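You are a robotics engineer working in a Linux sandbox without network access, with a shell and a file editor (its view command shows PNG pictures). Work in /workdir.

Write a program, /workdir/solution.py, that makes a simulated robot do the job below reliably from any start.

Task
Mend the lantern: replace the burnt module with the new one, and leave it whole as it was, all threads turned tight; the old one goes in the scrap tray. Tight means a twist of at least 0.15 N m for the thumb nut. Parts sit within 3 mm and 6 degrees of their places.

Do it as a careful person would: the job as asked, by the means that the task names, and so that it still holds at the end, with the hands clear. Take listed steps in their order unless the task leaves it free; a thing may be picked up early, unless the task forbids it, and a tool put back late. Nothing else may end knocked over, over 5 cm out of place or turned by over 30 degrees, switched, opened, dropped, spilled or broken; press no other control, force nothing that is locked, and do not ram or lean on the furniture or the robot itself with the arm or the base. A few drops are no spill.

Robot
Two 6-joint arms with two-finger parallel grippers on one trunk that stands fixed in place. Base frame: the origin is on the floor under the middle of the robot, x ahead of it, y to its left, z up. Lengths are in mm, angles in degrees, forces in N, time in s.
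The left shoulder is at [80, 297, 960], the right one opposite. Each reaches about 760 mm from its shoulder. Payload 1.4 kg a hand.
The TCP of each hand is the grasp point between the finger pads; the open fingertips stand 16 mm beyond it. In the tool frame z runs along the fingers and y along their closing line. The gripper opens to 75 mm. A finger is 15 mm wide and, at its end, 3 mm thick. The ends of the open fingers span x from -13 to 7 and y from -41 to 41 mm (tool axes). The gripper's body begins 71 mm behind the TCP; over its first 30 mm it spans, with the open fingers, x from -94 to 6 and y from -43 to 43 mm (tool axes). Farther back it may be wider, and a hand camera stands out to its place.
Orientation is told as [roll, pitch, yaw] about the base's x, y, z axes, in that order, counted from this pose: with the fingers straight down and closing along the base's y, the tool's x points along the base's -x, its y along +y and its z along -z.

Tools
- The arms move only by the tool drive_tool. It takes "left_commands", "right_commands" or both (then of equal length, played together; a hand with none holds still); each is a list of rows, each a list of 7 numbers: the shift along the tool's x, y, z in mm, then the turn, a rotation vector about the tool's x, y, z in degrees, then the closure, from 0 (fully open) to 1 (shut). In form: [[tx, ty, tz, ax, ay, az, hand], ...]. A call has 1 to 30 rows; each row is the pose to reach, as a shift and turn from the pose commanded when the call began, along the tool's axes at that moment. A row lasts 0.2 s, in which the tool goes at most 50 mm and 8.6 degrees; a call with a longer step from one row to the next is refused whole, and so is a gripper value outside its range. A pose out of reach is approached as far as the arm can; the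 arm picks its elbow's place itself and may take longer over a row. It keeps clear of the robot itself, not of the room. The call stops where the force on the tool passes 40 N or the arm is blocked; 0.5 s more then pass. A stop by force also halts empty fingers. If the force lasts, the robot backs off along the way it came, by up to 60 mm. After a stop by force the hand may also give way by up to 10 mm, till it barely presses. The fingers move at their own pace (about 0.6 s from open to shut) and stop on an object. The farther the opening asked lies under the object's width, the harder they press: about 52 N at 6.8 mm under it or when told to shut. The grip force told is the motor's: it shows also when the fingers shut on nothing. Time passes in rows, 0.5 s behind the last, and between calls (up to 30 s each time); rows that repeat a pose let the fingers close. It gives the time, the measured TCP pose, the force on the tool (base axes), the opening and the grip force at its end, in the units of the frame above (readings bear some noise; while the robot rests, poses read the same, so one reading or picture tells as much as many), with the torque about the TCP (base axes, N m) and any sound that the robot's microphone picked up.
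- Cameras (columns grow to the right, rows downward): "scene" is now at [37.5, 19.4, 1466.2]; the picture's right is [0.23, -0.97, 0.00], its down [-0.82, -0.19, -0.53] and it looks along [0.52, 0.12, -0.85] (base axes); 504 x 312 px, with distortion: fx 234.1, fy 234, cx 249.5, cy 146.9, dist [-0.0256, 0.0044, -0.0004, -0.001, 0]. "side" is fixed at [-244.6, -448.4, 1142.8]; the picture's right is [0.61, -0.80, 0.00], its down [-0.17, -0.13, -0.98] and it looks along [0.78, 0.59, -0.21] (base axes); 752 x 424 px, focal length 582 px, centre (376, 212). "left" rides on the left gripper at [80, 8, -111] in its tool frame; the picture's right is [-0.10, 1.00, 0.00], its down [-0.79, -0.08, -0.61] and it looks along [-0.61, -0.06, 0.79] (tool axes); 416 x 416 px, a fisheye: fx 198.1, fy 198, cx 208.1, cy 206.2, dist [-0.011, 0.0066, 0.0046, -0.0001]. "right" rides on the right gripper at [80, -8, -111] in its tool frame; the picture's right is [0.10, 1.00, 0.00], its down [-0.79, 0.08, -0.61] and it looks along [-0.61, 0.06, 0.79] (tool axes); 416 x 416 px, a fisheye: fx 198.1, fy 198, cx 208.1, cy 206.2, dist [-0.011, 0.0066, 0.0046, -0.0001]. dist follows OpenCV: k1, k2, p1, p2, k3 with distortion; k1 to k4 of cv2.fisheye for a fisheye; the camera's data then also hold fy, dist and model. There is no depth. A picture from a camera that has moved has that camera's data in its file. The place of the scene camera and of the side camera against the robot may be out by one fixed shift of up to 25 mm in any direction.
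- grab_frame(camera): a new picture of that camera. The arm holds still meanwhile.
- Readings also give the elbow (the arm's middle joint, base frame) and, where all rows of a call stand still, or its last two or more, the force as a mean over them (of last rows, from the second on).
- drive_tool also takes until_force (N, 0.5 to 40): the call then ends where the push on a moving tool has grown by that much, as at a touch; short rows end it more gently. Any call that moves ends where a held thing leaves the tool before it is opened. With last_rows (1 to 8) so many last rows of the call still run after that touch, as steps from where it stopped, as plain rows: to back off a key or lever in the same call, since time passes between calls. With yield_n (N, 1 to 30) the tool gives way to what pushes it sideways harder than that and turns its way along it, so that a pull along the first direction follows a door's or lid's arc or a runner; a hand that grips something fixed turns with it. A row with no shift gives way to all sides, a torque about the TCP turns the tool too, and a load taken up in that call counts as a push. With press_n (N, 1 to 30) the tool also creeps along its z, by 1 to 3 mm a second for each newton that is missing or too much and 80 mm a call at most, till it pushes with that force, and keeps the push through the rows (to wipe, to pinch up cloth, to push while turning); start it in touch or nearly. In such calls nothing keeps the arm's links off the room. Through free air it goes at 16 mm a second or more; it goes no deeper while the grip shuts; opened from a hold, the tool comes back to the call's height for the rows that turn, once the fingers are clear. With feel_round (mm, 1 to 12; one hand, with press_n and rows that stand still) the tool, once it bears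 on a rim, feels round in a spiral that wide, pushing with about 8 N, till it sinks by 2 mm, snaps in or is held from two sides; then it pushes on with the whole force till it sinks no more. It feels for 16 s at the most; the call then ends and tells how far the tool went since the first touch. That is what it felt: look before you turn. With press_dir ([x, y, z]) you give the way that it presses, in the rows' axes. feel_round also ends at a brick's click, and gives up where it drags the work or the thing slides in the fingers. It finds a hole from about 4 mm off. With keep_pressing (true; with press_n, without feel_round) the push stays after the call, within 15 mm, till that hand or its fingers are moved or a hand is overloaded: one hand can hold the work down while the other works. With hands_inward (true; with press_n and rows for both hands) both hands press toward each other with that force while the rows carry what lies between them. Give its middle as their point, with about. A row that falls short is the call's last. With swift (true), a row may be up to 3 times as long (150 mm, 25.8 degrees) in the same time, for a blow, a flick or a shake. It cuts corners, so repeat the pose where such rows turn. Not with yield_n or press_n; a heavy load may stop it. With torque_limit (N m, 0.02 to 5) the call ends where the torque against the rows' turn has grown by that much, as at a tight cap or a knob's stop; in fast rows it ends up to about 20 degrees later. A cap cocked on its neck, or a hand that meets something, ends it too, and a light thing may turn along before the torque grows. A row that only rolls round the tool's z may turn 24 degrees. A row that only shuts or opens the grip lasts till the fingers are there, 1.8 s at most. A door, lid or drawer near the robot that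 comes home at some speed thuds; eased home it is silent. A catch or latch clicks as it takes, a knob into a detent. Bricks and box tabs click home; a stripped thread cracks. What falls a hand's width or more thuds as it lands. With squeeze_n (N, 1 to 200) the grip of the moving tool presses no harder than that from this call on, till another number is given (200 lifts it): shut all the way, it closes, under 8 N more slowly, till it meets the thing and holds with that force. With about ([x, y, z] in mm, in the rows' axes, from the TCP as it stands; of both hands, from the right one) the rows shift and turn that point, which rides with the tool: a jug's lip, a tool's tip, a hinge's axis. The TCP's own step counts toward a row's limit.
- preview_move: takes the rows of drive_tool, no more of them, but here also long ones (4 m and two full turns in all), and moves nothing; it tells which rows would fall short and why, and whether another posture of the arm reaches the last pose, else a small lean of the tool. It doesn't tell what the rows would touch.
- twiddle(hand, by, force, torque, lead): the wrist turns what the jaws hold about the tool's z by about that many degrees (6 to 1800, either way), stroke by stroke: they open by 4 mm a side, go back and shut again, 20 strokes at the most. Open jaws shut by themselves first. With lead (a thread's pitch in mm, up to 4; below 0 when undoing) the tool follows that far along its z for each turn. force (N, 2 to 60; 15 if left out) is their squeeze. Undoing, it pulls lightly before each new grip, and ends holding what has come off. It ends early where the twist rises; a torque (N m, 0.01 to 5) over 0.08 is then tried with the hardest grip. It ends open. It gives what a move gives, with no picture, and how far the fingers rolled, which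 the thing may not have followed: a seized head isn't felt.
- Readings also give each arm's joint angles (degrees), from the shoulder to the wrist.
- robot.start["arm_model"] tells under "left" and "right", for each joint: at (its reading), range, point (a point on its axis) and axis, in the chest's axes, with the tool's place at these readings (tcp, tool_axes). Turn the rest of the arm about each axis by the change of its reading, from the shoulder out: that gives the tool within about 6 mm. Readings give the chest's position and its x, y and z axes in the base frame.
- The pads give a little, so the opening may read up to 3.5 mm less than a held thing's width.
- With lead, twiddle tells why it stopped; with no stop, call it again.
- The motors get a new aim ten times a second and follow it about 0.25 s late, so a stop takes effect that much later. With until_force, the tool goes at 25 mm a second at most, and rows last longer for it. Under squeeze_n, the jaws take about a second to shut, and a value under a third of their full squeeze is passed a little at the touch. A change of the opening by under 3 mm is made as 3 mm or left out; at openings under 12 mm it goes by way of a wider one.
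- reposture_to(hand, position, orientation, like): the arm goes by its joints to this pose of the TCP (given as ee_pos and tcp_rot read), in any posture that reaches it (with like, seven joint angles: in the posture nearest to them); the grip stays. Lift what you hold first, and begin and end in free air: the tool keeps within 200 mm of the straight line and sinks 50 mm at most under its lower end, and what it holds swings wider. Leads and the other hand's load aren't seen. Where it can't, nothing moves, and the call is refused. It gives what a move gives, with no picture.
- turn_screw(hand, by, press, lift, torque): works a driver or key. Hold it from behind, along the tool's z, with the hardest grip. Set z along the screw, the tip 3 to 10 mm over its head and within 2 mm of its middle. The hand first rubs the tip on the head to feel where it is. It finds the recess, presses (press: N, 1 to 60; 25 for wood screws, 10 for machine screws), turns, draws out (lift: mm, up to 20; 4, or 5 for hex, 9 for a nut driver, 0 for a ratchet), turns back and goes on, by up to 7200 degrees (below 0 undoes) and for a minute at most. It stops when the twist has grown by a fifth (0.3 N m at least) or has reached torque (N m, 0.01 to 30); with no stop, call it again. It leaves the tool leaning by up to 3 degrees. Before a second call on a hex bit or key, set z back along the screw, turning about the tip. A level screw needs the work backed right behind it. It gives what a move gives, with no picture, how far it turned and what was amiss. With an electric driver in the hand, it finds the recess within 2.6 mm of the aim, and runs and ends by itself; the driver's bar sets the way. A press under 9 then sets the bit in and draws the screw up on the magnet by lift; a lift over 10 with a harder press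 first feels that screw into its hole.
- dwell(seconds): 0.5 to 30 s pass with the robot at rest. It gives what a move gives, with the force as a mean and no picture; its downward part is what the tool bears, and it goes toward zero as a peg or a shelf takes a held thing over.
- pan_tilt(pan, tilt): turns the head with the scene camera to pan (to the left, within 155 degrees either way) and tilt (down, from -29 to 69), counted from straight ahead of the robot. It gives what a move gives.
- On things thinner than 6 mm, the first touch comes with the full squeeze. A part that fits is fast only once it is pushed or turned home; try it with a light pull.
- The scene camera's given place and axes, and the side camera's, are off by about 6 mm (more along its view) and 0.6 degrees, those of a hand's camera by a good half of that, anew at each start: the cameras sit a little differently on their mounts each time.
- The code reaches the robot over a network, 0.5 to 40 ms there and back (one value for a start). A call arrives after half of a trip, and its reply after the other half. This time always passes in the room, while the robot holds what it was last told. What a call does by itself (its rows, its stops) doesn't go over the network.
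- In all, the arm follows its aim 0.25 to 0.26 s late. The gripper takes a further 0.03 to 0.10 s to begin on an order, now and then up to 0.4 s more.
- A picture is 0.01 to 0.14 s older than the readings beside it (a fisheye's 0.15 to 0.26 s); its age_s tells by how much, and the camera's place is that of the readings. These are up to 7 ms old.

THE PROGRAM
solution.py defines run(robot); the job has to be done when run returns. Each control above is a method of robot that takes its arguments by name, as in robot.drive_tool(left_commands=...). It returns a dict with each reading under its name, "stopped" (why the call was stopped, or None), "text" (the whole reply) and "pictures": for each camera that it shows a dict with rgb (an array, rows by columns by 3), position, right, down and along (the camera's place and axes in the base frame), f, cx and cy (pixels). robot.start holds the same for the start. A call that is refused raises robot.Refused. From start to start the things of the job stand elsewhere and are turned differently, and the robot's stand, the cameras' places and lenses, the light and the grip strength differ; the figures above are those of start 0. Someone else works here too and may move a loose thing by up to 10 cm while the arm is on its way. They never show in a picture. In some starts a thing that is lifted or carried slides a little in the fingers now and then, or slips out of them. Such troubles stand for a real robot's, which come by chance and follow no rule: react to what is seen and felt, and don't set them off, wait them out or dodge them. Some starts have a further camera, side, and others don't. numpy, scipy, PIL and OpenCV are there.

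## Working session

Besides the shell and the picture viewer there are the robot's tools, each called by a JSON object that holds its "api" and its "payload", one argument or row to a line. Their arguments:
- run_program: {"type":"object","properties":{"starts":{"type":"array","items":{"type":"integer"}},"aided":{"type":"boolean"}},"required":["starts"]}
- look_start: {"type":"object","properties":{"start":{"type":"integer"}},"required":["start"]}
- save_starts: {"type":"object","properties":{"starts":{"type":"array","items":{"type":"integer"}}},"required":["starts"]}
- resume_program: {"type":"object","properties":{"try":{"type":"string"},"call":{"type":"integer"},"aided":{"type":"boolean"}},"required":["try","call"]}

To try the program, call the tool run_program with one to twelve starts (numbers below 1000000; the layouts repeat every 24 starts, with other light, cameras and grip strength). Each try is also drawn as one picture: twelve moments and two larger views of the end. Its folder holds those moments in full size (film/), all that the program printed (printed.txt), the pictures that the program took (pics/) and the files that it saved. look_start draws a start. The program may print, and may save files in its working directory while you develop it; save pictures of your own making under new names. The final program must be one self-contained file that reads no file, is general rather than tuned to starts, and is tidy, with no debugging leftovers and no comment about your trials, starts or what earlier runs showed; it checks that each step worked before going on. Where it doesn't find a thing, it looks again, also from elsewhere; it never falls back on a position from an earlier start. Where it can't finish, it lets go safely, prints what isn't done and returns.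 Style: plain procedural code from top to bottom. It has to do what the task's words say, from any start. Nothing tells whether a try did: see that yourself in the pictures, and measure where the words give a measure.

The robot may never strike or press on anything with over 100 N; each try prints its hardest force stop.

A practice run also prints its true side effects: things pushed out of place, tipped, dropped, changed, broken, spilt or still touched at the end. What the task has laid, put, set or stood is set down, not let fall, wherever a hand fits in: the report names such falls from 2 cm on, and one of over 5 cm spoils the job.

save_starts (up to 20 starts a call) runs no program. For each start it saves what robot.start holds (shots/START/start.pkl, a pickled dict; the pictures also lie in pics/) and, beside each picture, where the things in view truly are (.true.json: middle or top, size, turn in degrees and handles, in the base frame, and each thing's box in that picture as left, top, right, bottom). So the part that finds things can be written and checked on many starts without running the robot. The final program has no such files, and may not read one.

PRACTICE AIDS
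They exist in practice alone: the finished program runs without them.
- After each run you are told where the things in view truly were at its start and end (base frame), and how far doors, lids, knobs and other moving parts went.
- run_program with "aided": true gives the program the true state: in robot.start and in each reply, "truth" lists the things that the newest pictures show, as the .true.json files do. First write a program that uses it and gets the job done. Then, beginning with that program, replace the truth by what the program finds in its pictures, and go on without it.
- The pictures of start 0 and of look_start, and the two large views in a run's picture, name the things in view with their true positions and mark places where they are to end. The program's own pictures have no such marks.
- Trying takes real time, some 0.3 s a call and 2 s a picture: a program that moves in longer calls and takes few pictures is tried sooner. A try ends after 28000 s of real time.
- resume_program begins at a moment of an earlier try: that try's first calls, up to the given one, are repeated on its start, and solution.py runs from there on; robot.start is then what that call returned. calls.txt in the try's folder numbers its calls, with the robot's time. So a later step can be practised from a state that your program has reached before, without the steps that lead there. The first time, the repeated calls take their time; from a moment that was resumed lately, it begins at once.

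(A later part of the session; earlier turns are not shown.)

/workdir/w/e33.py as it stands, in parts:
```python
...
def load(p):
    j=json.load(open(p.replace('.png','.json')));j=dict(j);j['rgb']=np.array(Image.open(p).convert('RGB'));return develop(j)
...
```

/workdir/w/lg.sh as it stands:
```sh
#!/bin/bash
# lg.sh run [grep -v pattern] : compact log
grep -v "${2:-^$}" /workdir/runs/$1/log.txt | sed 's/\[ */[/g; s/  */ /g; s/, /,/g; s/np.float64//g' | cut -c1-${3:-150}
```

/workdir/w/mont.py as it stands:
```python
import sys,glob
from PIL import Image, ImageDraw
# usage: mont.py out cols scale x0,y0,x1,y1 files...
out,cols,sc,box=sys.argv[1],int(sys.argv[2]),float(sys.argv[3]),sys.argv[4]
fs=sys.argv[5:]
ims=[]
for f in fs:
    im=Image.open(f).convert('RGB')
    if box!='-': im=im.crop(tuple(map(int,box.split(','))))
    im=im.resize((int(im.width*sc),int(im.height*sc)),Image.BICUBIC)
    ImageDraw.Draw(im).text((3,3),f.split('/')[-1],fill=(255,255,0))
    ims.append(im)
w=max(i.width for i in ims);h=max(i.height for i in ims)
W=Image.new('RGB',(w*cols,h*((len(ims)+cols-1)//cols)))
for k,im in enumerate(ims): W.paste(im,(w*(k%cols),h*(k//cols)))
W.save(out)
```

{"api": "run_program", "payload": {
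  "starts": [287,276,277,278,279,280,281,282,283,284,285,286]
}}

```text
start 287: the program ran to its end; ended at 994 s after 622 calls; force stops 0; side effects: none; picture: runs/065_start287/film.png
truly, at the start (base frame, mm): lantern base middle [363.0, -35.0, 804.0], turned -84.0 degrees; new module middle [298.0, -318.0, 760.0], turned -138.0 degrees; cone reflector middle [363.0, -35.0, 811.0], turned -84.0 degrees; lantern globe middle [363.0, -35.0, 818.0], turned -84.0 degrees; lantern hood middle [363.0, -35.0, 860.0], turned -84.0 degrees; thumb nut middle [358.0, 12.0, 863.0], turned -84.0 degrees; thumb nut middle [368.0, -82.0, 863.0], turned -84.0 degrees; burnt module middle [363.0, -35.0, 812.0], turned -84.0 degrees; scrap tray top [404.0, -262.0, 744.0], turned 90.0 degrees; scrap tray middle [404.0, -262.0, 753.0], turned 90.0 degrees; leaflet middle [643.0, -392.0, 873.0], turned -135.0 degrees
truly, at the end (base frame, mm): lantern base middle [357.0, -18.0, 804.0], turned -84.0 degrees; new module middle [357.0, -17.0, 812.0], turned -84.0 degrees; cone reflector middle [357.0, -18.0, 811.0], turned -83.0 degrees; lantern globe middle [358.0, -18.0, 818.0], turned -82.0 degrees; lantern hood middle [357.0, -18.0, 860.0], turned -83.0 degrees; thumb nut middle [352.0, 29.0, 863.0], turned -59.0 degrees; thumb nut middle [362.0, -64.0, 863.0], turned -95.0 degrees; burnt module middle [406.0, -263.0, 764.0], turned -172.0 degrees; scrap tray top [404.0, -262.0, 744.0], turned 90.0 degrees; scrap tray middle [404.0, -262.0, 753.0], turned 90.0 degrees
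The lantern is mended.

start 276: the program ran to its end; ended at 1000 s after 619 calls; force stops 0; side effects: none; picture: runs/065_start276/film.png
truly, at the start (base frame, mm): lantern base middle [442.0, -66.0, 804.0], turned -80.0 degrees; new module middle [581.0, 180.0, 760.0], turned -49.0 degrees; cone reflector middle [442.0, -66.0, 811.0], turned -80.0 degrees; lantern globe middle [442.0, -66.0, 818.0], turned -80.0 degrees; lantern hood middle [442.0, -66.0, 860.0], turned -80.0 degrees; thumb nut middle [434.0, -19.0, 863.0], turned -80.0 degrees; thumb nut middle [450.0, -112.0, 863.0], turned -80.0 degrees; burnt module middle [442.0, -66.0, 812.0], turned -80.0 degrees; scrap tray top [600.0, -46.0, 744.0], turned -179.0 degrees; scrap tray middle [600.0, -46.0, 753.0], turned -179.0 degrees
truly, at the end (base frame, mm): lantern base middle [440.0, -69.0, 804.0], turned -80.0 degrees; new module middle [439.0, -69.0, 812.0], turned -80.0 degrees; cone reflector middle [439.0, -69.0, 811.0], turned -80.0 degrees; lantern globe middle [439.0, -69.0, 818.0], turned -79.0 degrees; lantern hood middle [439.0, -68.0, 860.0], turned -80.0 degrees; thumb nut middle [431.0, -22.0, 863.0], turned -104.0 degrees; thumb nut middle [448.0, -115.0, 863.0], turned -53.0 degrees; burnt module middle [598.0, -46.0, 764.0], turned -56.0 degrees; scrap tray top [600.0, -46.0, 744.0], turned -179.0 degrees; round lens middle [435.0, 520.0, 745.0], turned -90.0 degrees; wide reflector middle [525.0, 510.0, 751.0], turned -90.0 degrees
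The lantern is mended.

start 277: the program ran to its end; ended at 1079 s after 706 calls; force stops 0; side effects: none; picture: runs/065_start277/film.png
truly, at the start (base frame, mm): lantern base middle [497.0, 82.0, 804.0], turned -121.0 degrees; new module middle [353.0, 184.0, 760.0], turned 91.0 degrees; cone reflector middle [497.0, 82.0, 811.0], turned -121.0 degrees; lantern globe middle [497.0, 82.0, 818.0], turned -121.0 degrees; lantern hood middle [497.0, 82.0, 860.0], turned -121.0 degrees; thumb nut middle [521.0, 123.0, 863.0], turned -121.0 degrees; thumb nut middle [473.0, 42.0, 863.0], turned -121.0 degrees; burnt module middle [497.0, 82.0, 812.0], turned -121.0 degrees; scrap tray top [465.0, -70.0, 744.0], turned -90.0 degrees; scrap tray middle [465.0, -70.0, 753.0], turned -90.0 degrees
truly, at the end (base frame, mm): lantern base middle [486.0, 62.0, 804.0], turned -126.0 degrees; new module middle [486.0, 62.0, 812.0], turned 54.0 degrees; cone reflector middle [486.0, 61.0, 811.0], turned -123.0 degrees; lantern globe middle [486.0, 62.0, 818.0], turned -122.0 degrees; lantern hood middle [486.0, 62.0, 860.0], turned -126.0 degrees; thumb nut middle [514.0, 100.0, 863.0], turned -143.0 degrees; thumb nut middle [458.0, 24.0, 863.0], turned -146.0 degrees; burnt module middle [464.0, -70.0, 764.0], turned -43.0 degrees; scrap tray top [465.0, -70.0, 744.0], turned -90.0 degrees; round lens middle [285.0, 620.0, 745.0], turned -90.0 degrees; wide reflector middle [375.0, 610.0, 751.0], turned -90.0 degrees; torch bezel middle [465.0, 590.0, 750.0], turned -90.0 degrees; torch head middle [445.0, 690.0, 761.0], turned -90.0 degrees
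The lantern is mended.

start 278: the program ran to its end; ended at 999 s after 613 calls; force stops 0; side effects: none; picture: runs/065_start278/film.png
truly, at the start (base frame, mm): lantern base middle [453.0, 45.0, 804.0], turned -110.0 degrees; new module middle [546.0, 268.0, 760.0], turned 89.0 degrees; cone reflector middle [453.0, 45.0, 811.0], turned -110.0 degrees; lantern globe middle [453.0, 45.0, 818.0], turned -110.0 degrees; lantern hood middle [453.0, 45.0, 860.0], turned -110.0 degrees; thumb nut middle [469.0, 89.0, 863.0], turned -110.0 degrees; thumb nut middle [437.0, 1.0, 863.0], turned -110.0 degrees; burnt module middle [453.0, 45.0, 812.0], turned -110.0 degrees; scrap tray top [615.0, -170.0, 744.0], turned -90.0 degrees; scrap tray middle [615.0, -170.0, 753.0], turned -90.0 degrees
truly, at the end (base frame, mm): lantern base middle [449.0, 44.0, 804.0], turned -110.0 degrees; new module middle [449.0, 44.0, 812.0], turned 69.0 degrees; cone reflector middle [449.0, 44.0, 811.0], turned -109.0 degrees; lantern globe middle [449.0, 44.0, 818.0], turned -109.0 degrees; lantern hood middle [449.0, 44.0, 860.0], turned -110.0 degrees; thumb nut middle [466.0, 88.0, 863.0], turned -102.0 degrees; thumb nut middle [433.0, 0.0, 863.0], turned -54.0 degrees; burnt module middle [614.0, -170.0, 764.0], turned -68.0 degrees; scrap tray top [615.0, -170.0, 744.0], turned -90.0 degrees; round lens middle [435.0, 520.0, 745.0], turned -90.0 degrees; wide reflector middle [525.0, 510.0, 751.0], turned -90.0 degrees
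The lantern is mended.

start 279: the program ran to its end; ended at 1048 s after 665 calls; force stops 0; side effects: none; picture: runs/065_start279/film.png
truly, at the start (base frame, mm): lantern base middle [406.0, 71.0, 804.0], turned -99.0 degrees; new module middle [486.0, 385.0, 760.0], turned -112.0 degrees; cone reflector middle [406.0, 71.0, 811.0], turned -99.0 degrees; lantern globe middle [406.0, 71.0, 818.0], turned -99.0 degrees; lantern hood middle [405.0, 71.0, 860.0], turned -99.0 degrees; thumb nut middle [413.0, 117.0, 863.0], turned -99.0 degrees; thumb nut middle [398.0, 25.0, 863.0], turned -99.0 degrees; burnt module middle [406.0, 71.0, 812.0], turned -99.0 degrees; scrap tray top [565.0, -20.0, 744.0], turned -90.0 degrees; scrap tray middle [565.0, -20.0, 753.0], turned -90.0 degrees
truly, at the end (base frame, mm): lantern base middle [403.0, 64.0, 804.0], turned -101.0 degrees; new module middle [403.0, 64.0, 812.0], turned -101.0 degrees; cone reflector middle [403.0, 64.0, 811.0], turned -100.0 degrees; lantern globe middle [403.0, 65.0, 818.0], turned -100.0 degrees; lantern hood middle [403.0, 65.0, 860.0], turned -100.0 degrees; thumb nut middle [412.0, 111.0, 863.0], turned -102.0 degrees; thumb nut middle [395.0, 18.0, 863.0], turned -72.0 degrees; burnt module middle [564.0, -20.0, 764.0], turned -14.0 degrees; scrap tray top [565.0, -20.0, 744.0], turned -90.0 degrees; round lens middle [385.0, 670.0, 745.0], turned -90.0 degrees; wide reflector middle [475.0, 660.0, 751.0], turned -90.0 degrees
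The lantern is mended.

start 280: the program ran to its end; ended at 1053 s after 666 calls; force stops 0; side effects: none; picture: runs/065_start280/film.png
truly, at the start (base frame, mm): lantern base middle [515.0, 156.0, 804.0], turned -64.0 degrees; new module middle [697.0, 150.0, 760.0], turned -98.0 degrees; cone reflector middle [515.0, 156.0, 811.0], turned -64.0 degrees; lantern globe middle [515.0, 156.0, 818.0], turned -64.0 degrees; lantern hood middle [515.0, 156.0, 860.0], turned -64.0 degrees; thumb nut middle [494.0, 198.0, 863.0], turned -64.0 degrees; thumb nut middle [535.0, 114.0, 863.0], turned -64.0 degrees; burnt module middle [515.0, 156.0, 812.0], turned -64.0 degrees; scrap tray top [599.0, -30.0, 744.0], turned 161.0 degrees; scrap tray middle [599.0, -30.0, 753.0], turned 161.0 degrees
truly, at the end (base frame, mm): lantern base middle [516.0, 164.0, 804.0], turned -63.0 degrees; new module middle [516.0, 164.0, 812.0], turned 117.0 degrees; cone reflector middle [517.0, 164.0, 811.0], turned -62.0 degrees; lantern globe middle [516.0, 163.0, 818.0], turned -64.0 degrees; lantern hood middle [516.0, 163.0, 860.0], turned -63.0 degrees; thumb nut middle [495.0, 206.0, 863.0], turned -88.0 degrees; thumb nut middle [538.0, 122.0, 863.0], turned -30.0 degrees; burnt module middle [600.0, -28.0, 764.0], turned 165.0 degrees; scrap tray top [599.0, -30.0, 744.0], turned 161.0 degrees; round lens middle [485.0, 570.0, 745.0], turned -90.0 degrees; wide reflector middle [575.0, 560.0, 751.0], turned -90.0 degrees
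The lantern is mended.

start 281: the program ran to its end; ended at 1063 s after 656 calls; force stops 0; side effects: none; picture: runs/065_start281/film.png
truly, at the start (base frame, mm): lantern base middle [449.0, -9.0, 804.0], turned -95.0 degrees; new module middle [411.0, 108.0, 760.0], turned -164.0 degrees; cone reflector middle [449.0, -9.0, 811.0], turned -95.0 degrees; lantern globe middle [449.0, -9.0, 818.0], turned -95.0 degrees; lantern hood middle [449.0, -9.0, 860.0], turned -95.0 degrees; thumb nut middle [453.0, 37.0, 863.0], turned -95.0 degrees; thumb nut middle [445.0, -56.0, 863.0], turned -95.0 degrees; burnt module middle [449.0, -9.0, 812.0], turned -95.0 degrees; scrap tray top [618.0, -51.0, 744.0], turned 149.0 degrees
truly, at the end (base frame, mm): lantern base middle [447.0, -7.0, 804.0], turned -96.0 degrees; new module middle [447.0, -7.0, 812.0], turned -96.0 degrees; cone reflector middle [446.0, -7.0, 811.0], turned -96.0 degrees; lantern globe middle [446.0, -7.0, 818.0], turned -94.0 degrees; lantern hood middle [447.0, -6.0, 860.0], turned -96.0 degrees; thumb nut middle [452.0, 40.0, 863.0], turned -115.0 degrees; thumb nut middle [442.0, -53.0, 863.0], turned 16.0 degrees; burnt module middle [617.0, -51.0, 764.0], turned 109.0 degrees; scrap tray top [618.0, -51.0, 744.0], turned 149.0 degrees; round lens middle [435.0, 520.0, 745.0], turned -90.0 degrees; wide reflector middle [525.0, 510.0, 751.0], turned -90.0 degrees
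The lantern is mended.

start 282: the program ran to its end; ended at 921 s after 589 calls; force stops 0; side effects: none; picture: runs/065_start282/film.png
truly, at the start (base frame, mm): lantern base middle [391.0, 258.0, 804.0], turned -58.0 degrees; new module middle [383.0, 56.0, 760.0], turned 104.0 degrees; cone reflector middle [391.0, 258.0, 811.0], turned -58.0 degrees; lantern globe middle [391.0, 258.0, 818.0], turned -58.0 degrees; lantern hood middle [391.0, 258.0, 860.0], turned -58.0 degrees; thumb nut middle [366.0, 298.0, 863.0], turned -58.0 degrees; thumb nut middle [416.0, 218.0, 863.0], turned -58.0 degrees; burnt module middle [391.0, 258.0, 812.0], turned -58.0 degrees; scrap tray top [505.0, 48.0, 744.0], turned -142.0 degrees; round lens middle [285.0, 520.0, 745.0], turned -90.0 degrees; wide reflector middle [375.0, 510.0, 751.0], turned -90.0 degrees; torch bezel middle [465.0, 490.0, 750.0], turned -90.0 degrees; scrap tray middle [505.0, 48.0, 753.0], turned -142.0 degrees; torch head middle [445.0, 590.0, 761.0], turned -90.0 degrees
truly, at the end (base frame, mm): lantern base middle [397.0, 250.0, 804.0], turned -59.0 degrees; new module middle [396.0, 250.0, 812.0], turned 121.0 degrees; cone reflector middle [396.0, 251.0, 811.0], turned -57.0 degrees; lantern globe middle [396.0, 250.0, 818.0], turned -58.0 degrees; lantern hood middle [396.0, 250.0, 860.0], turned -59.0 degrees; thumb nut middle [372.0, 290.0, 863.0], turned -51.0 degrees; thumb nut middle [421.0, 210.0, 863.0], turned -52.0 degrees; burnt module middle [504.0, 50.0, 764.0], turned -30.0 degrees; scrap tray top [505.0, 48.0, 744.0], turned -142.0 degrees; round lens middle [285.0, 520.0, 745.0], turned -90.0 degrees; wide reflector middle [375.0, 510.0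, 751.0], turned -90.0 degrees; torch head middle [445.0, 590.0, 761.0], turned -90.0 degrees; torch bezel middle [465.0, 490.0, 750.0], turned -90.0 degrees
The lantern is mended.

start 283: the program ran to its end; ended at 965 s after 614 calls; force stops 0; side effects: none; picture: runs/065_start283/film.png
truly, at the start (base frame, mm): lantern base middle [479.0, 272.0, 804.0], turned -98.0 degrees; new module middle [623.0, 265.0, 760.0], turned 117.0 degrees; cone reflector middle [479.0, 272.0, 811.0], turned -98.0 degrees; lantern globe middle [479.0, 272.0, 818.0], turned -98.0 degrees; lantern hood middle [479.0, 272.0, 860.0], turned -98.0 degrees; thumb nut middle [486.0, 319.0, 863.0], turned -98.0 degrees; thumb nut middle [473.0, 226.0, 863.0], turned -98.0 degrees; burnt module middle [479.0, 272.0, 812.0], turned -98.0 degrees; scrap tray top [519.0, 91.0, 744.0], turned 129.0 degrees; scrap tray middle [519.0, 91.0, 753.0], turned 129.0 degrees; round lens middle [435.0, 620.0, 745.0], turned -90.0 degrees
truly, at the end (base frame, mm): lantern base middle [477.0, 275.0, 804.0], turned -97.0 degrees; new module middle [478.0, 274.0, 812.0], turned 83.0 degrees; cone reflector middle [477.0, 275.0, 811.0], turned -97.0 degrees; lantern globe middle [477.0, 274.0, 818.0], turned -96.0 degrees; lantern hood middle [477.0, 274.0, 860.0], turned -97.0 degrees; thumb nut middle [483.0, 321.0, 863.0], turned -103.0 degrees; thumb nut middle [471.0, 228.0, 863.0], turned -62.0 degrees; burnt module middle [515.0, 91.0, 764.0], turned -25.0 degrees; scrap tray top [519.0, 91.0, 744.0], turned 129.0 degrees; round lens middle [435.0, 620.0, 745.0], turned -90.0 degrees; wide reflector middle [525.0, 610.0, 751.0], turned -90.0 degrees
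The lantern is mended.

start 284: the program ran to its end; ended at 954 s after 603 calls; force stops 0; side effects: none; picture: runs/065_start284/film.png
truly, at the start (base frame, mm): lantern base middle [528.0, 209.0, 804.0], turned -138.0 degrees; new module middle [376.0, -39.0, 760.0], turned 169.0 degrees; cone reflector middle [528.0, 209.0, 811.0], turned -138.0 degrees; lantern globe middle [528.0, 209.0, 818.0], turned -138.0 degrees; lantern hood middle [528.0, 209.0, 860.0], turned -138.0 degrees; thumb nut middle [563.0, 240.0, 863.0], turned -138.0 degrees; thumb nut middle [493.0, 177.0, 863.0], turned -138.0 degrees; burnt module middle [528.0, 209.0, 812.0], turned -138.0 degrees; scrap tray top [539.0, 51.0, 744.0], turned 164.0 degrees; round lens middle [335.0, 520.0, 745.0], turned -90.0 degrees; scrap tray middle [539.0, 51.0, 753.0], turned 164.0 degrees; wide reflector middle [425.0, 510.0, 751.0], turned -90.0 degrees; torch bezel middle [515.0, 490.0, 750.0], turned -90.0 degrees
truly, at the end (base frame, mm): lantern base middle [525.0, 177.0, 804.0], turned -141.0 degrees; new module middle [525.0, 176.0, 812.0], turned 39.0 degrees; cone reflector middle [525.0, 177.0, 811.0], turned -141.0 degrees; lantern globe middle [524.0, 176.0, 818.0], turned -139.0 degrees; lantern hood middle [524.0, 176.0, 860.0], turned -141.0 degrees; thumb nut middle [561.0, 206.0, 863.0], turned -85.0 degrees; thumb nut middle [488.0, 147.0, 863.0], turned -77.0 degrees; burnt module middle [562.0, 70.0, 764.0], turned -42.0 degrees; scrap tray top [572.0, 59.0, 744.0], turned 148.0 degrees; round lens middle [335.0, 520.0, 745.0], turned -90.0 degrees; wide reflector middle [425.0, 510.0, 751.0], turned -90.0 degrees; torch head middle [495.0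, 590.0, 761.0], turned -90.0 degrees; torch bezel middle [515.0, 490.0, 750.0], turned -90.0 degrees
The lantern is mended.

start 285: the program ran to its end; ended at 986 s after 637 calls; force stops 0; side effects: none; picture: runs/065_start285/film.png
truly, at the start (base frame, mm): lantern base middle [483.0, -52.0, 804.0], turned -25.0 degrees; new module middle [345.0, 85.0, 760.0], turned 165.0 degrees; cone reflector middle [483.0, -52.0, 811.0], turned -25.0 degrees; lantern globe middle [483.0, -52.0, 818.0], turned -25.0 degrees; lantern hood middle [483.0, -52.0, 860.0], turned -25.0 degrees; thumb nut middle [440.0, -32.0, 863.0], turned -25.0 degrees; thumb nut middle [526.0, -72.0, 863.0], turned -25.0 degrees; burnt module middle [483.0, -52.0, 812.0], turned -25.0 degrees; scrap tray top [515.0, -220.0, 744.0], turned -90.0 degrees; scrap tray middle [515.0, -220.0, 753.0], turned -90.0 degrees
truly, at the end (base frame, mm): lantern base middle [476.0, -48.0, 804.0], turned -23.0 degrees; new module middle [476.0, -49.0, 812.0], turned 157.0 degrees; cone reflector middle [476.0, -49.0, 811.0], turned -22.0 degrees; lantern globe middle [476.0, -48.0, 818.0], turned -23.0 degrees; lantern hood middle [476.0, -48.0, 860.0], turned -23.0 degrees; thumb nut middle [433.0, -30.0, 863.0], turned -16.0 degrees; thumb nut middle [519.0, -67.0, 864.0], turned 114.0 degrees; burnt module middle [513.0, -216.0, 764.0], turned -172.0 degrees; scrap tray top [515.0, -220.0, 744.0], turned -90.0 degrees; round lens middle [335.0, 470.0, 745.0], turned -90.0 degrees; wide reflector middle [425.0, 460.0, 751.0], turned -90.0 degrees; torch head middle [495.0, 540.0, 761.0], turned -90.0 degrees; torch bezel middle [515.0, 440.0, 750.0], turned -90.0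 degrees; tail cap middle [325.0, 810.0, 755.0], turned -78.0 degrees
Trouble: the hood slipped out of the fingers.
The lantern is mended.

start 286: the program ran to its end; ended at 977 s after 636 calls; force stops 0; side effects: none; picture: runs/065_start286/film.png
truly, at the start (base frame, mm): lantern base middle [386.0, 221.0, 804.0], turned -123.0 degrees; new module middle [443.0, 415.0, 760.0], turned -163.0 degrees; cone reflector middle [386.0, 221.0, 811.0], turned -123.0 degrees; lantern globe middle [386.0, 221.0, 818.0], turned -123.0 degrees; lantern hood middle [386.0, 221.0, 860.0], turned -123.0 degrees; thumb nut middle [412.0, 260.0, 863.0], turned -123.0 degrees; thumb nut middle [361.0, 181.0, 863.0], turned -123.0 degrees; burnt module middle [386.0, 221.0, 812.0], turned -123.0 degrees; scrap tray top [397.0, 40.0, 744.0], turned 96.0 degrees; scrap tray middle [397.0, 40.0, 753.0], turned 96.0 degrees; leaflet middle [648.0, 98.0, 873.0], turned -92.0 degrees
truly, at the end (base frame, mm): lantern base middle [384.0, 211.0, 804.0], turned -127.0 degrees; new module middle [384.0, 212.0, 812.0], turned 53.0 degrees; cone reflector middle [384.0, 212.0, 811.0], turned -125.0 degrees; lantern globe middle [384.0, 212.0, 818.0], turned -121.0 degrees; lantern hood middle [384.0, 212.0, 860.0], turned -127.0 degrees; thumb nut middle [412.0, 249.0, 863.0], turned -169.0 degrees; thumb nut middle [355.0, 174.0, 863.0], turned -156.0 degrees; burnt module middle [398.0, 42.0, 764.0], turned -40.0 degrees; scrap tray top [397.0, 40.0, 744.0], turned 96.0 degrees; round lens middle [285.0, 670.0, 745.0], turned -90.0 degrees; wide reflector middle [375.0, 660.0, 751.0], turned -90.0 degrees; torch bezel middle [465.0, 640.0, 750.0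], turned -90.0 degrees; torch head middle [445.0, 740.0, 761.0], turned -90.0 degrees
The lantern is mended.
```

```bash
cd /workdir; ls runs/065_start284/film; python3 w/mont.py w/a.png 4 0.62 - $(ls runs/065_start284/film/*.png); ls -d runs/05[0-3]*; for d in $(ls -d runs/053* | head -3); do echo == $d; grep "^TW\|REL\|^STEP" $d/log.txt | sed 's/.*nuts//; s/\[[0-9.]*, [0-9.]*\], //g; s/np.float64//g; s/^TW //' | tr '\n' ' ' | sed 's/STEP/\nSTEP/g' | grep tighten | cut -c1-900; done
```

```text
00_0s.png
01_34s.png
02_69s.png
03_109s.png
04_159s.png
05_231s.png
06_324s.png
07_449s.png
08_617s.png
09_724s.png
10_849s.png
11_954s.png
runs/050_start104
runs/051_start104
runs/052_start104
runs/053_start97
== runs/053_start97
STEP tighten 756.7 0.04 0.1 0.06 0.13  [(179.0, 856.0), (-162.0, 856.0)] 0.13 0.14 0.25 0.22 0.19 0.22 0.14 0.25 0.2 0.2  [(105.0, 856.0), (-162.0, 856.0)] 0.11 0.07 0.02 0.16 0.2 0.2 0.19 0.2 0.2 0.23 0.22 0.27 0.31 0.28 0.26 0.25 0.28 0.29 0.26  [(48.0, 856.0), (-162.0, 856.0)] 0.27 0.3 0.26 0.3 0.3 0.28 0.24 0.2 0.15 0.09 0.1 0.27 0.3 0.31 0.33 0.34 0.37 0.34 0.35  [(4.0, 855.0), (-162.0, 856.0)] 0.2 0.29 0.27 0.17 0.22 0.13 -0.01 0.21 0.43 0.66 0.7  [(-2.0, 855.0), (-162.0, 856.0)]  [(-2.0, 855.0), (-162.0, 856.0)] 
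STEP tighten 915.7 0.11 0.1 0.08 0.15  [(-2.0, 855.0), (139.0, 856.0)] 0.11 0.18 0.15 0.15 0.18 0.15 0.18 0.15 0.18 0.14 0.18 0.18 0.21  [(-2.0, 855.0), (67.0, 856.0)] 0.0 0.15 0.2 0.26 0.23 0.18 0.2 0.21 0.24 0.24 0.24 0.23 0.24 0.21 0.24 0.25 0.26 0.26 0.24  [(-2.0, 855.0), (2.0, 856.0)] 0.23 0.26 0.27 0.3 0.32 0.29 0.38 0.21 0.18 0.08 -0.02 0.18 0.55 0.61 0.74  [(-1.0, 855.0), (-18.0, 856.0)]  [(-2.0, 856.0), (-19.0, 856.0)] 
```

View /workdir/w/a.png

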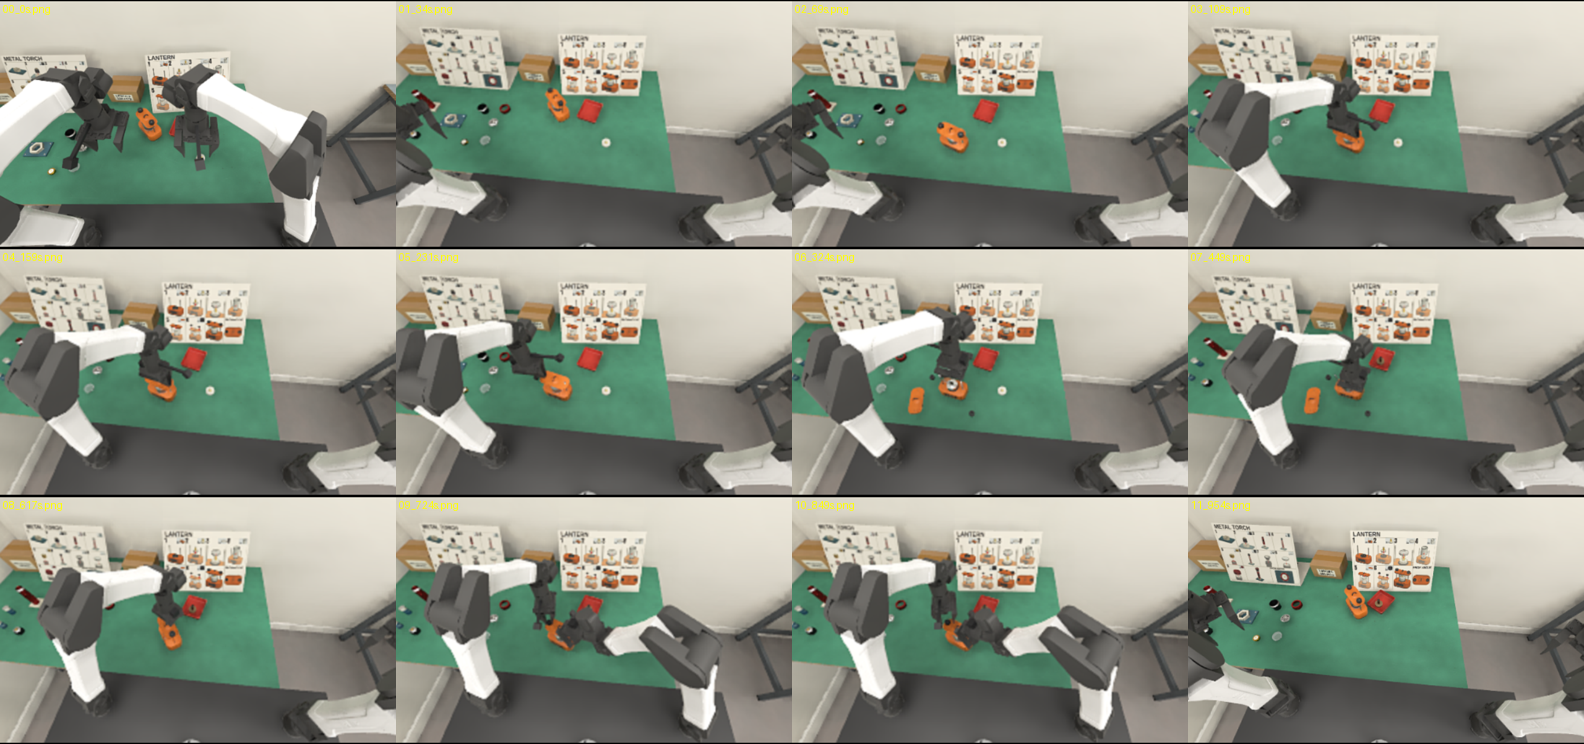

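```bash
cd /workdir/runs/065_start284; tail -22 calls.txt | tr '\n' ';'; cd pics; python3 - <<'EOF'
import json,glob
L=[(p,json.load(open(p))) for p in sorted(glob.glob('*t.json'))]
print();print('\n'.join('%s:%s %s'%(p[:5],j['position'],j['along']) for p,j in L[2:12]+L[-5:]))
EOF
python3 ../../../w/mont.py ../../../w/a.png 4 0.8 - $(ls *t.png | sed -n '3p;6p;7p;8p') $(ls *t.png | tail -4)
```

```text
582 917.3 s drive_tool;583 918.6 s drive_tool;584 920.3 s drive_tool;585 926.1 s drive_tool;586 929.1 s drive_tool;587 929.1 s grab_frame;588 931.1 s drive_tool;589 931.1 s grab_frame;590 933.3 s drive_tool;591 933.3 s grab_frame;592 935.0 s drive_tool;593 936.3 s drive_tool;594 937.6 s drive_tool;595 942.6 s drive_tool;596 944.3 s drive_tool;597 945.6 s drive_tool;598 946.9 s drive_tool;599 948.2 s drive_tool;600 948.2 s grab_frame;601 949.4 s drive_tool;602 950.3 s drive_tool;603 954.2 s drive_tool;
011_l:[410.3, 247.0, 1031.7] [0.7644, -0.2124, -0.6087]
014_l:[389.7, 141.5, 1037.3] [0.6319, -0.4085, -0.6587]
018_r:[340.8, -84.5, 961.6] [0.4263, 0.4375, -0.7917]
025_l:[443.1, 135.8, 1009.0] [0.6038, 0.5298, -0.5956]
027_l:[447.3, 137.9, 979.5] [0.6111, 0.5373, -0.5813]
029_l:[444.8, 139.3, 945.9] [0.6069, 0.5272, -0.5948]
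040_l:[319.0, 77.5, 991.1] [0.2777, 0.7823, -0.5576]
046_r:[296.0, 42.3, 1009.6] [0.451, 0.8087, -0.3776]
051_l:[408.9, 195.4, 1009.7] [-0.5341, -0.3916, -0.7492]
053_l:[409.8, 198.8, 998.7] [-0.5264, -0.391, -0.7551]
616_l:[309.5, 164.4, 994.2] [0.4783, 0.228, -0.8481]
640_l:[409.4, 262.3, 993.3] [-0.4343, -0.7602, -0.4831]
642_l:[411.5, 265.3, 966.0] [-0.4371, -0.7558, -0.4876]
644_l:[411.2, 264.3, 936.2] [-0.4361, -0.7542, -0.4909]
654_l:[439.7, 111.5, 984.7] [0.6317, 0.4974, -0.5947]
```

View /workdir/w/a.png

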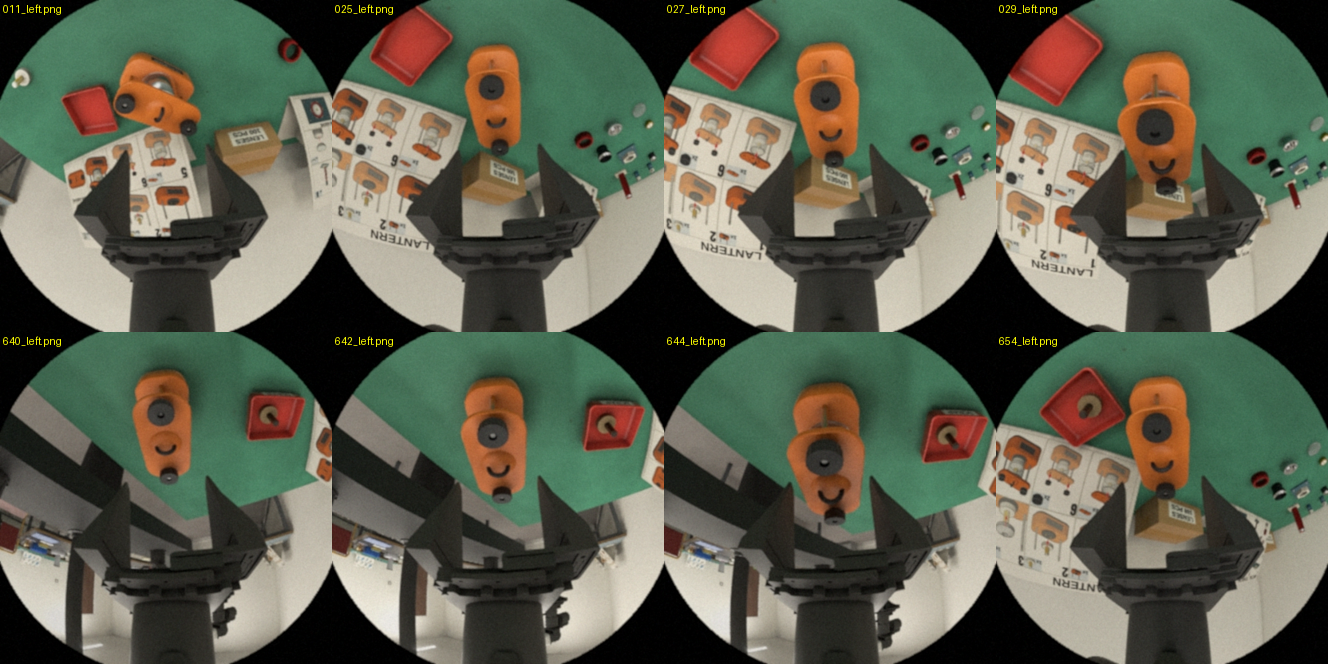

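```bash
cd /workdir; cat > w/e37.py <<'EOF'
import sys,glob,pickle,numpy as np,re
np.set_printoptions(precision=1,suppress=True,linewidth=200)
for d in sorted(sum([glob.glob('runs/%s_start*'%r) for r in sys.argv[1:]],[])):
    S=sorted(glob.glob(d+'/s*.pkl'),key=lambda p:int(re.findall(r's(\d+)\.pkl',p)[0]) if re.findall(r's(\d+)\.pkl',p) else 0)
    if len(S)<15: continue
    J=[pickle.load(open(p,'rb')) for p in S]
    print(d[5:],J[-1]['worker'].side[0],'j0',np.array([j['worker'].offset[0] for j in J])[[1,2,3,7,11,13,-1]],'all at 2',J[1]['worker'].offset,'end',J[-1]['worker'].offset)
EOF
python3 w/e37.py 046 047 048 | head -24
```

```text
046_start38 l j0 [-0.1 -1.3 -0.7 -0.9 -1.  -0.2 -0.6] all at 2 [-0.1 -0.2 -0.  -1.2  0.3  1.1] end [-0.6  0.3 -0.6 -1.  -0.2  1.7]
046_start39 l j0 [-0.7 -1.1 -0.7 -1.5 -1.  -0.7 -1.1] all at 2 [-0.7 -0.5  1.1  3.5 -0.4  1. ] end [-1.1 -0.2  0.9  3.5 -0.6  0.8]
046_start41 l j0 [-0.  -0.9 -0.7 -0.6 -0.8 -0.7 -0.5] all at 2 [-0.  -0.3  0.2  1.8  0.2 -0.5] end [-0.5  0.2 -0.1  1.5  0.6  2.7]
046_start42 l j0 [-0.3 -0.8  0.4  0.1 -0.2 -0.4 -0.8] all at 2 [-0.3  0.2 -0.3 -0.5 -1.6  4.3] end [-0.8 -0.2  0.1 -0.6 -1.6  2.3]
046_start43 l j0 [-0.3 -0.5 -0.2 -0.4 -0.3  0.3  0. ] all at 2 [-0.3  0.   0.1  1.5 -0.2  3.4] end [ 0.   0.2 -0.1  1.4 -0.4  3.5]
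046_start44 l j0 [ 0.3 -0.3  0.2 -0.  -0.7 -1.2 -1.4] all at 2 [ 0.3  0.5 -1.2 -4.1  1.9 -1.9] end [-1.4 -0.5  0.4 -4.7  1.7 -3.6]
046_start45 l j0 [ 0.3 -0.5  0.9  1.1  1.4  0.3  0.3] all at 2 [ 0.3 -0.3 -0.2 -0.8  0.3 -5.7] end [ 0.3 -0.6  0.1 -1.4  0.8 -4.4]
046_start46 l j0 [-0.2 -1.1 -0.7 -0.3 -1.   0.  -0.4] all at 2 [-0.2 -0.4  0.7  2.3  2.6  0.6] end [-0.4  0.7 -0.6  2.6  2.3  2.1]
046_start57 l j0 [-0.4 -0.9 -0.6 -0.7 -1.  -0.5 -0.8] all at 2 [-0.4 -0.1  0.5  0.9 -4.1  1.4] end [-0.8 -0.2  0.8  0.9 -3.7  1.2]
046_start61 l j0 [ 0.5 -1.6 -0.9 -1.1 -0.9 -1.5 -1.4] all at 2 [ 0.5 -0.1  0.4  2.1  1.1  2.4] end [-1.4 -0.   0.7  2.   1.4  6.5]
047_start40 l j0 [ 0.  -0.6 -0.1 -0.9 -0.4  1.4  1.5] all at 2 [ 0.  -0.6  1.3  2.1 -0.2 -0.5] end [ 1.5 -0.2  0.7  2.7 -0.1 -0.4]
047_start45 l j0 [ 0.3 -0.9  0.  -0.  -0.2 -0.9 -0.7] all at 2 [ 0.3 -0.5 -0.  -0.9  0.3 -5.5] end [-0.7  0.6 -1.  -0.2  1.  -4.4]
047_start47 r j0 [-0.4 -0.1 -0.5 -0.7 -1.3 -1.6 -1.4] all at 2 [-0.4  0.1  0.6 -0.6 -0.9  0.3] end [-1.4 -0.2  1.  -0.8 -0.3 -1.2]
047_start66 l j0 [-0.3 -0.5  0.1 -0.3 -0.3  0.2  0.1] all at 2 [-0.3  0.3 -0.6 -0.6 -1.8  4. ] end [ 0.1 -0.4  0.2 -0.8 -1.4  2.4]
047_start70 l j0 [ 0.  -1.7 -0.6 -0.2 -0.5 -1.1 -1.1] all at 2 [0.  0.  0.1 2.5 2.8 0.2] end [-1.1 -0.3  0.5  2.2  2.3  2.7]
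047_start71 r j0 [-0.2  0.2 -0.5 -0.5 -0.8 -1.6 -1.5] all at 2 [-0.2  0.2  0.2 -0.2 -1.   0.1] end [-1.5 -0.7  2.1 -1.2 -0.4 -2.3]
047_start89 l j0 [ 0.1 -0.8 -0.4 -0.4 -0.5 -0.6 -0.7] all at 2 [ 0.1 -0.2  0.1  1.9  0.2 -0.4] end [-0.7  0.2 -0.1  1.5  0.7  3. ]
047_start90 l j0 [-0.3 -0.5 -0.  -0.2 -0.1 -0.1 -0.3] all at 2 [-0.3  0.2 -0.5 -0.6 -1.9  4.3] end [-0.3 -0.5  0.4 -0.9 -1.4  2.3]
047_start94 l j0 [ 0.1 -1.5 -0.3 -0.2 -0.2 -0.6 -0.5] all at 2 [ 0.1 -0.2  0.4  2.4  2.6 -0.1] end [-0.5 -0.2  0.4  2.4  2.2  2.5]
048_start100 l j0 [-0.1 -0.4  3.4  2.   2.4  1.7  1.5] all at 2 [-0.1 -0.6  1.2  1.2 -1.3 -0.3] end [ 1.5 -0.3  0.8  1.4 -0.7 -1.4]
048_start101 l j0 [-0.2 -1.9 -0.3 -0.2 -0.3 -1.  -1.3] all at 2 [-0.2 -0.4 -0.1 -3.  -0.9  0.1] end [-1.3 -0.5  0.5 -3.3 -0.7  1.1]
048_start102 l j0 [-0.2 -0.5 -0.4 -0.7 -0.7 -1.2 -1.4] all at 2 [-0.2 -0.6  0.6 -1.2  1.6  0.3] end [-1.4 -0.2  0.3 -0.9  1.6 -0.8]
048_start103 l j0 [0.3 0.  0.3 0.2 0.  0.7 0.4] all at 2 [ 0.3 -0.5  0.7  0.9  1.9 -3.7] end [ 0.4  0.   0.1  0.9  1.3 -3.8]
048_start104 l j0 [0.5 0.2 0.8 0.5 0.7 0.1 0. ] all at 2 [ 0.5 -0.3  0.1  0.6  3.4 -0.9] end [ 0.  -0.2  0.5 -0.2  3.4  0.2]
```

```bash
cd /workdir; ls; ls src w | head -150; cmp solution.py w/final_v4.py && echo same; wc -l src/* solution.py
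```

```text
__pycache__
pics
runs
shots
solution.py
src
start0
w
src:
0_head.py
a_geo.py
b_arm.py
c_cam.py
d_see.py
e_plan.py
f_handle.py
g_nuts.py
h_main.py

w:
__pycache__
a.png
an14.py
b.png
c.png
cal1.pkl
cal1.py
cal2.py
cal3.py
cal4.py
cal5.py
cal6.py
cal7.py
chk.py
d.png
dev.py
dump.py
e.png
e1.py
e10.py
e11.py
e12.py
e13.py
e14.py
e15.py
e16.py
e17.py
e18.py
e19.py
e2.py
e20.py
e21.py
e22.py
e23.py
e24.py
e25.py
e27.py
e3.py
e30.py
e31.py
e32.py
e33.py
e34.py
e35.py
e36.py
e37.py
e4.py
e5.py
e6.py
e7.py
e8.py
e9.py
e_tw.py
e_tw2.py
ed.py
ehead.py
ex.py
f.png
final.sh
final_v1.py
final_v2.py
final_v3.py
final_v4.py
full.py
full1.py
ins.sh
kin0.py
km.py
lg.sh
lib.py
lint.py
map.py
mf.sh
mk.sh
mkx.sh
mont.py
off.py
p48.png
p56.png
p58.png
p60.png
p65.png
p75.png
sl.py
src_039
src_old
src_v2
src_v3
src_v4
st.sh
sub.py
summ.py
t1.py
t10.py
t11.py
t12.py
t13.py
t2.py
t20.py
t21.py
t22.py
t23.py
t24.py
t25.py
t3.py
t4.py
t5.py
t6.py
t7.py
t8.py
t9.py
t_grips.py
tab.py
tq.sh
traypics.pkl
tw.sh
tw2.sh
v.py
vis0.py
vm.py
yel.npy
same
    72 src/0_head.py
    84 src/a_geo.py
   223 src/b_arm.py
   207 src/c_cam.py
   200 src/d_see.py
   338 src/e_plan.py
   318 src/f_handle.py
   209 src/g_nuts.py
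   126 src/h_main.py
  1751 solution.py
  3528 total
```

```bash
cd /workdir; cat w/final.sh; cat w/mf.sh; cat w/st.sh; cat w/sub.py
```

```text
#!/bin/bash
cd /workdir; cat src/0_head.py src/[a-y]_*.py | grep -v '#dbg$' | sed 's/ raw=raw\["rgb"\],//' > solution.py; python3 -m py_compile solution.py; wc -l solution.py
#!/bin/bash
# mf.sh until [resume_run skip] : builds the staged development program
cd /workdir; cat src/0_head.py src/[a-y]_*.py w/dev.py > w/lib.py
CALL=0; [ -n "$2" ] && CALL=$(grep "^STATE s$3 " runs/$2/log.txt | awk '{print $NF}')
(cat w/lib.py; echo "UNTIL,RESUME,SKIP,CALL=${1:-99},'$2',${3:-0},$CALL"; cat w/full.py) > solution.py; python3 -m py_compile solution.py; echo call $CALL
#!/bin/bash
# st.sh run : one line per start
cd /workdir; for d in $(ls -d runs/$1_start* | sort -t t -k3 -n); do r=${d#runs/}; echo "== $r: $(w/lg.sh $r '^$' 230 | grep "^STEP\|^FAIL\|^DONE\|^TROUBLE\|^CRASH\|^WIGGLE\|^DRAWN\|^SLID\|left the tool\|short by\|stopped in" | awk '{if($1=="STEP"){if(t!="")printf "%d ",$NF-t; t=$NF; printf "%s:",$2} else if($1=="WIGGLE") printf "w"; else if($1=="DRAWN") printf "d"; else if($1=="SLID") printf "[slid %s]",$2; else if($1=="."){n=$2;sub(/.*o [0-9.]* [0-9.]* /,"");printf "<%s %s> ",n,substr($0,1,70)} else printf "<%s> ",$0}')"; done
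def sub(f,a,b,n=1):
    f='/workdir/src/'+f+'.py';s=open(f).read(); assert s.count(a)>=1,(f,a); assert n==0 or s.count(a)==n,(f,a,s.count(a)); open(f,'w').write(s.replace(a,b))
```

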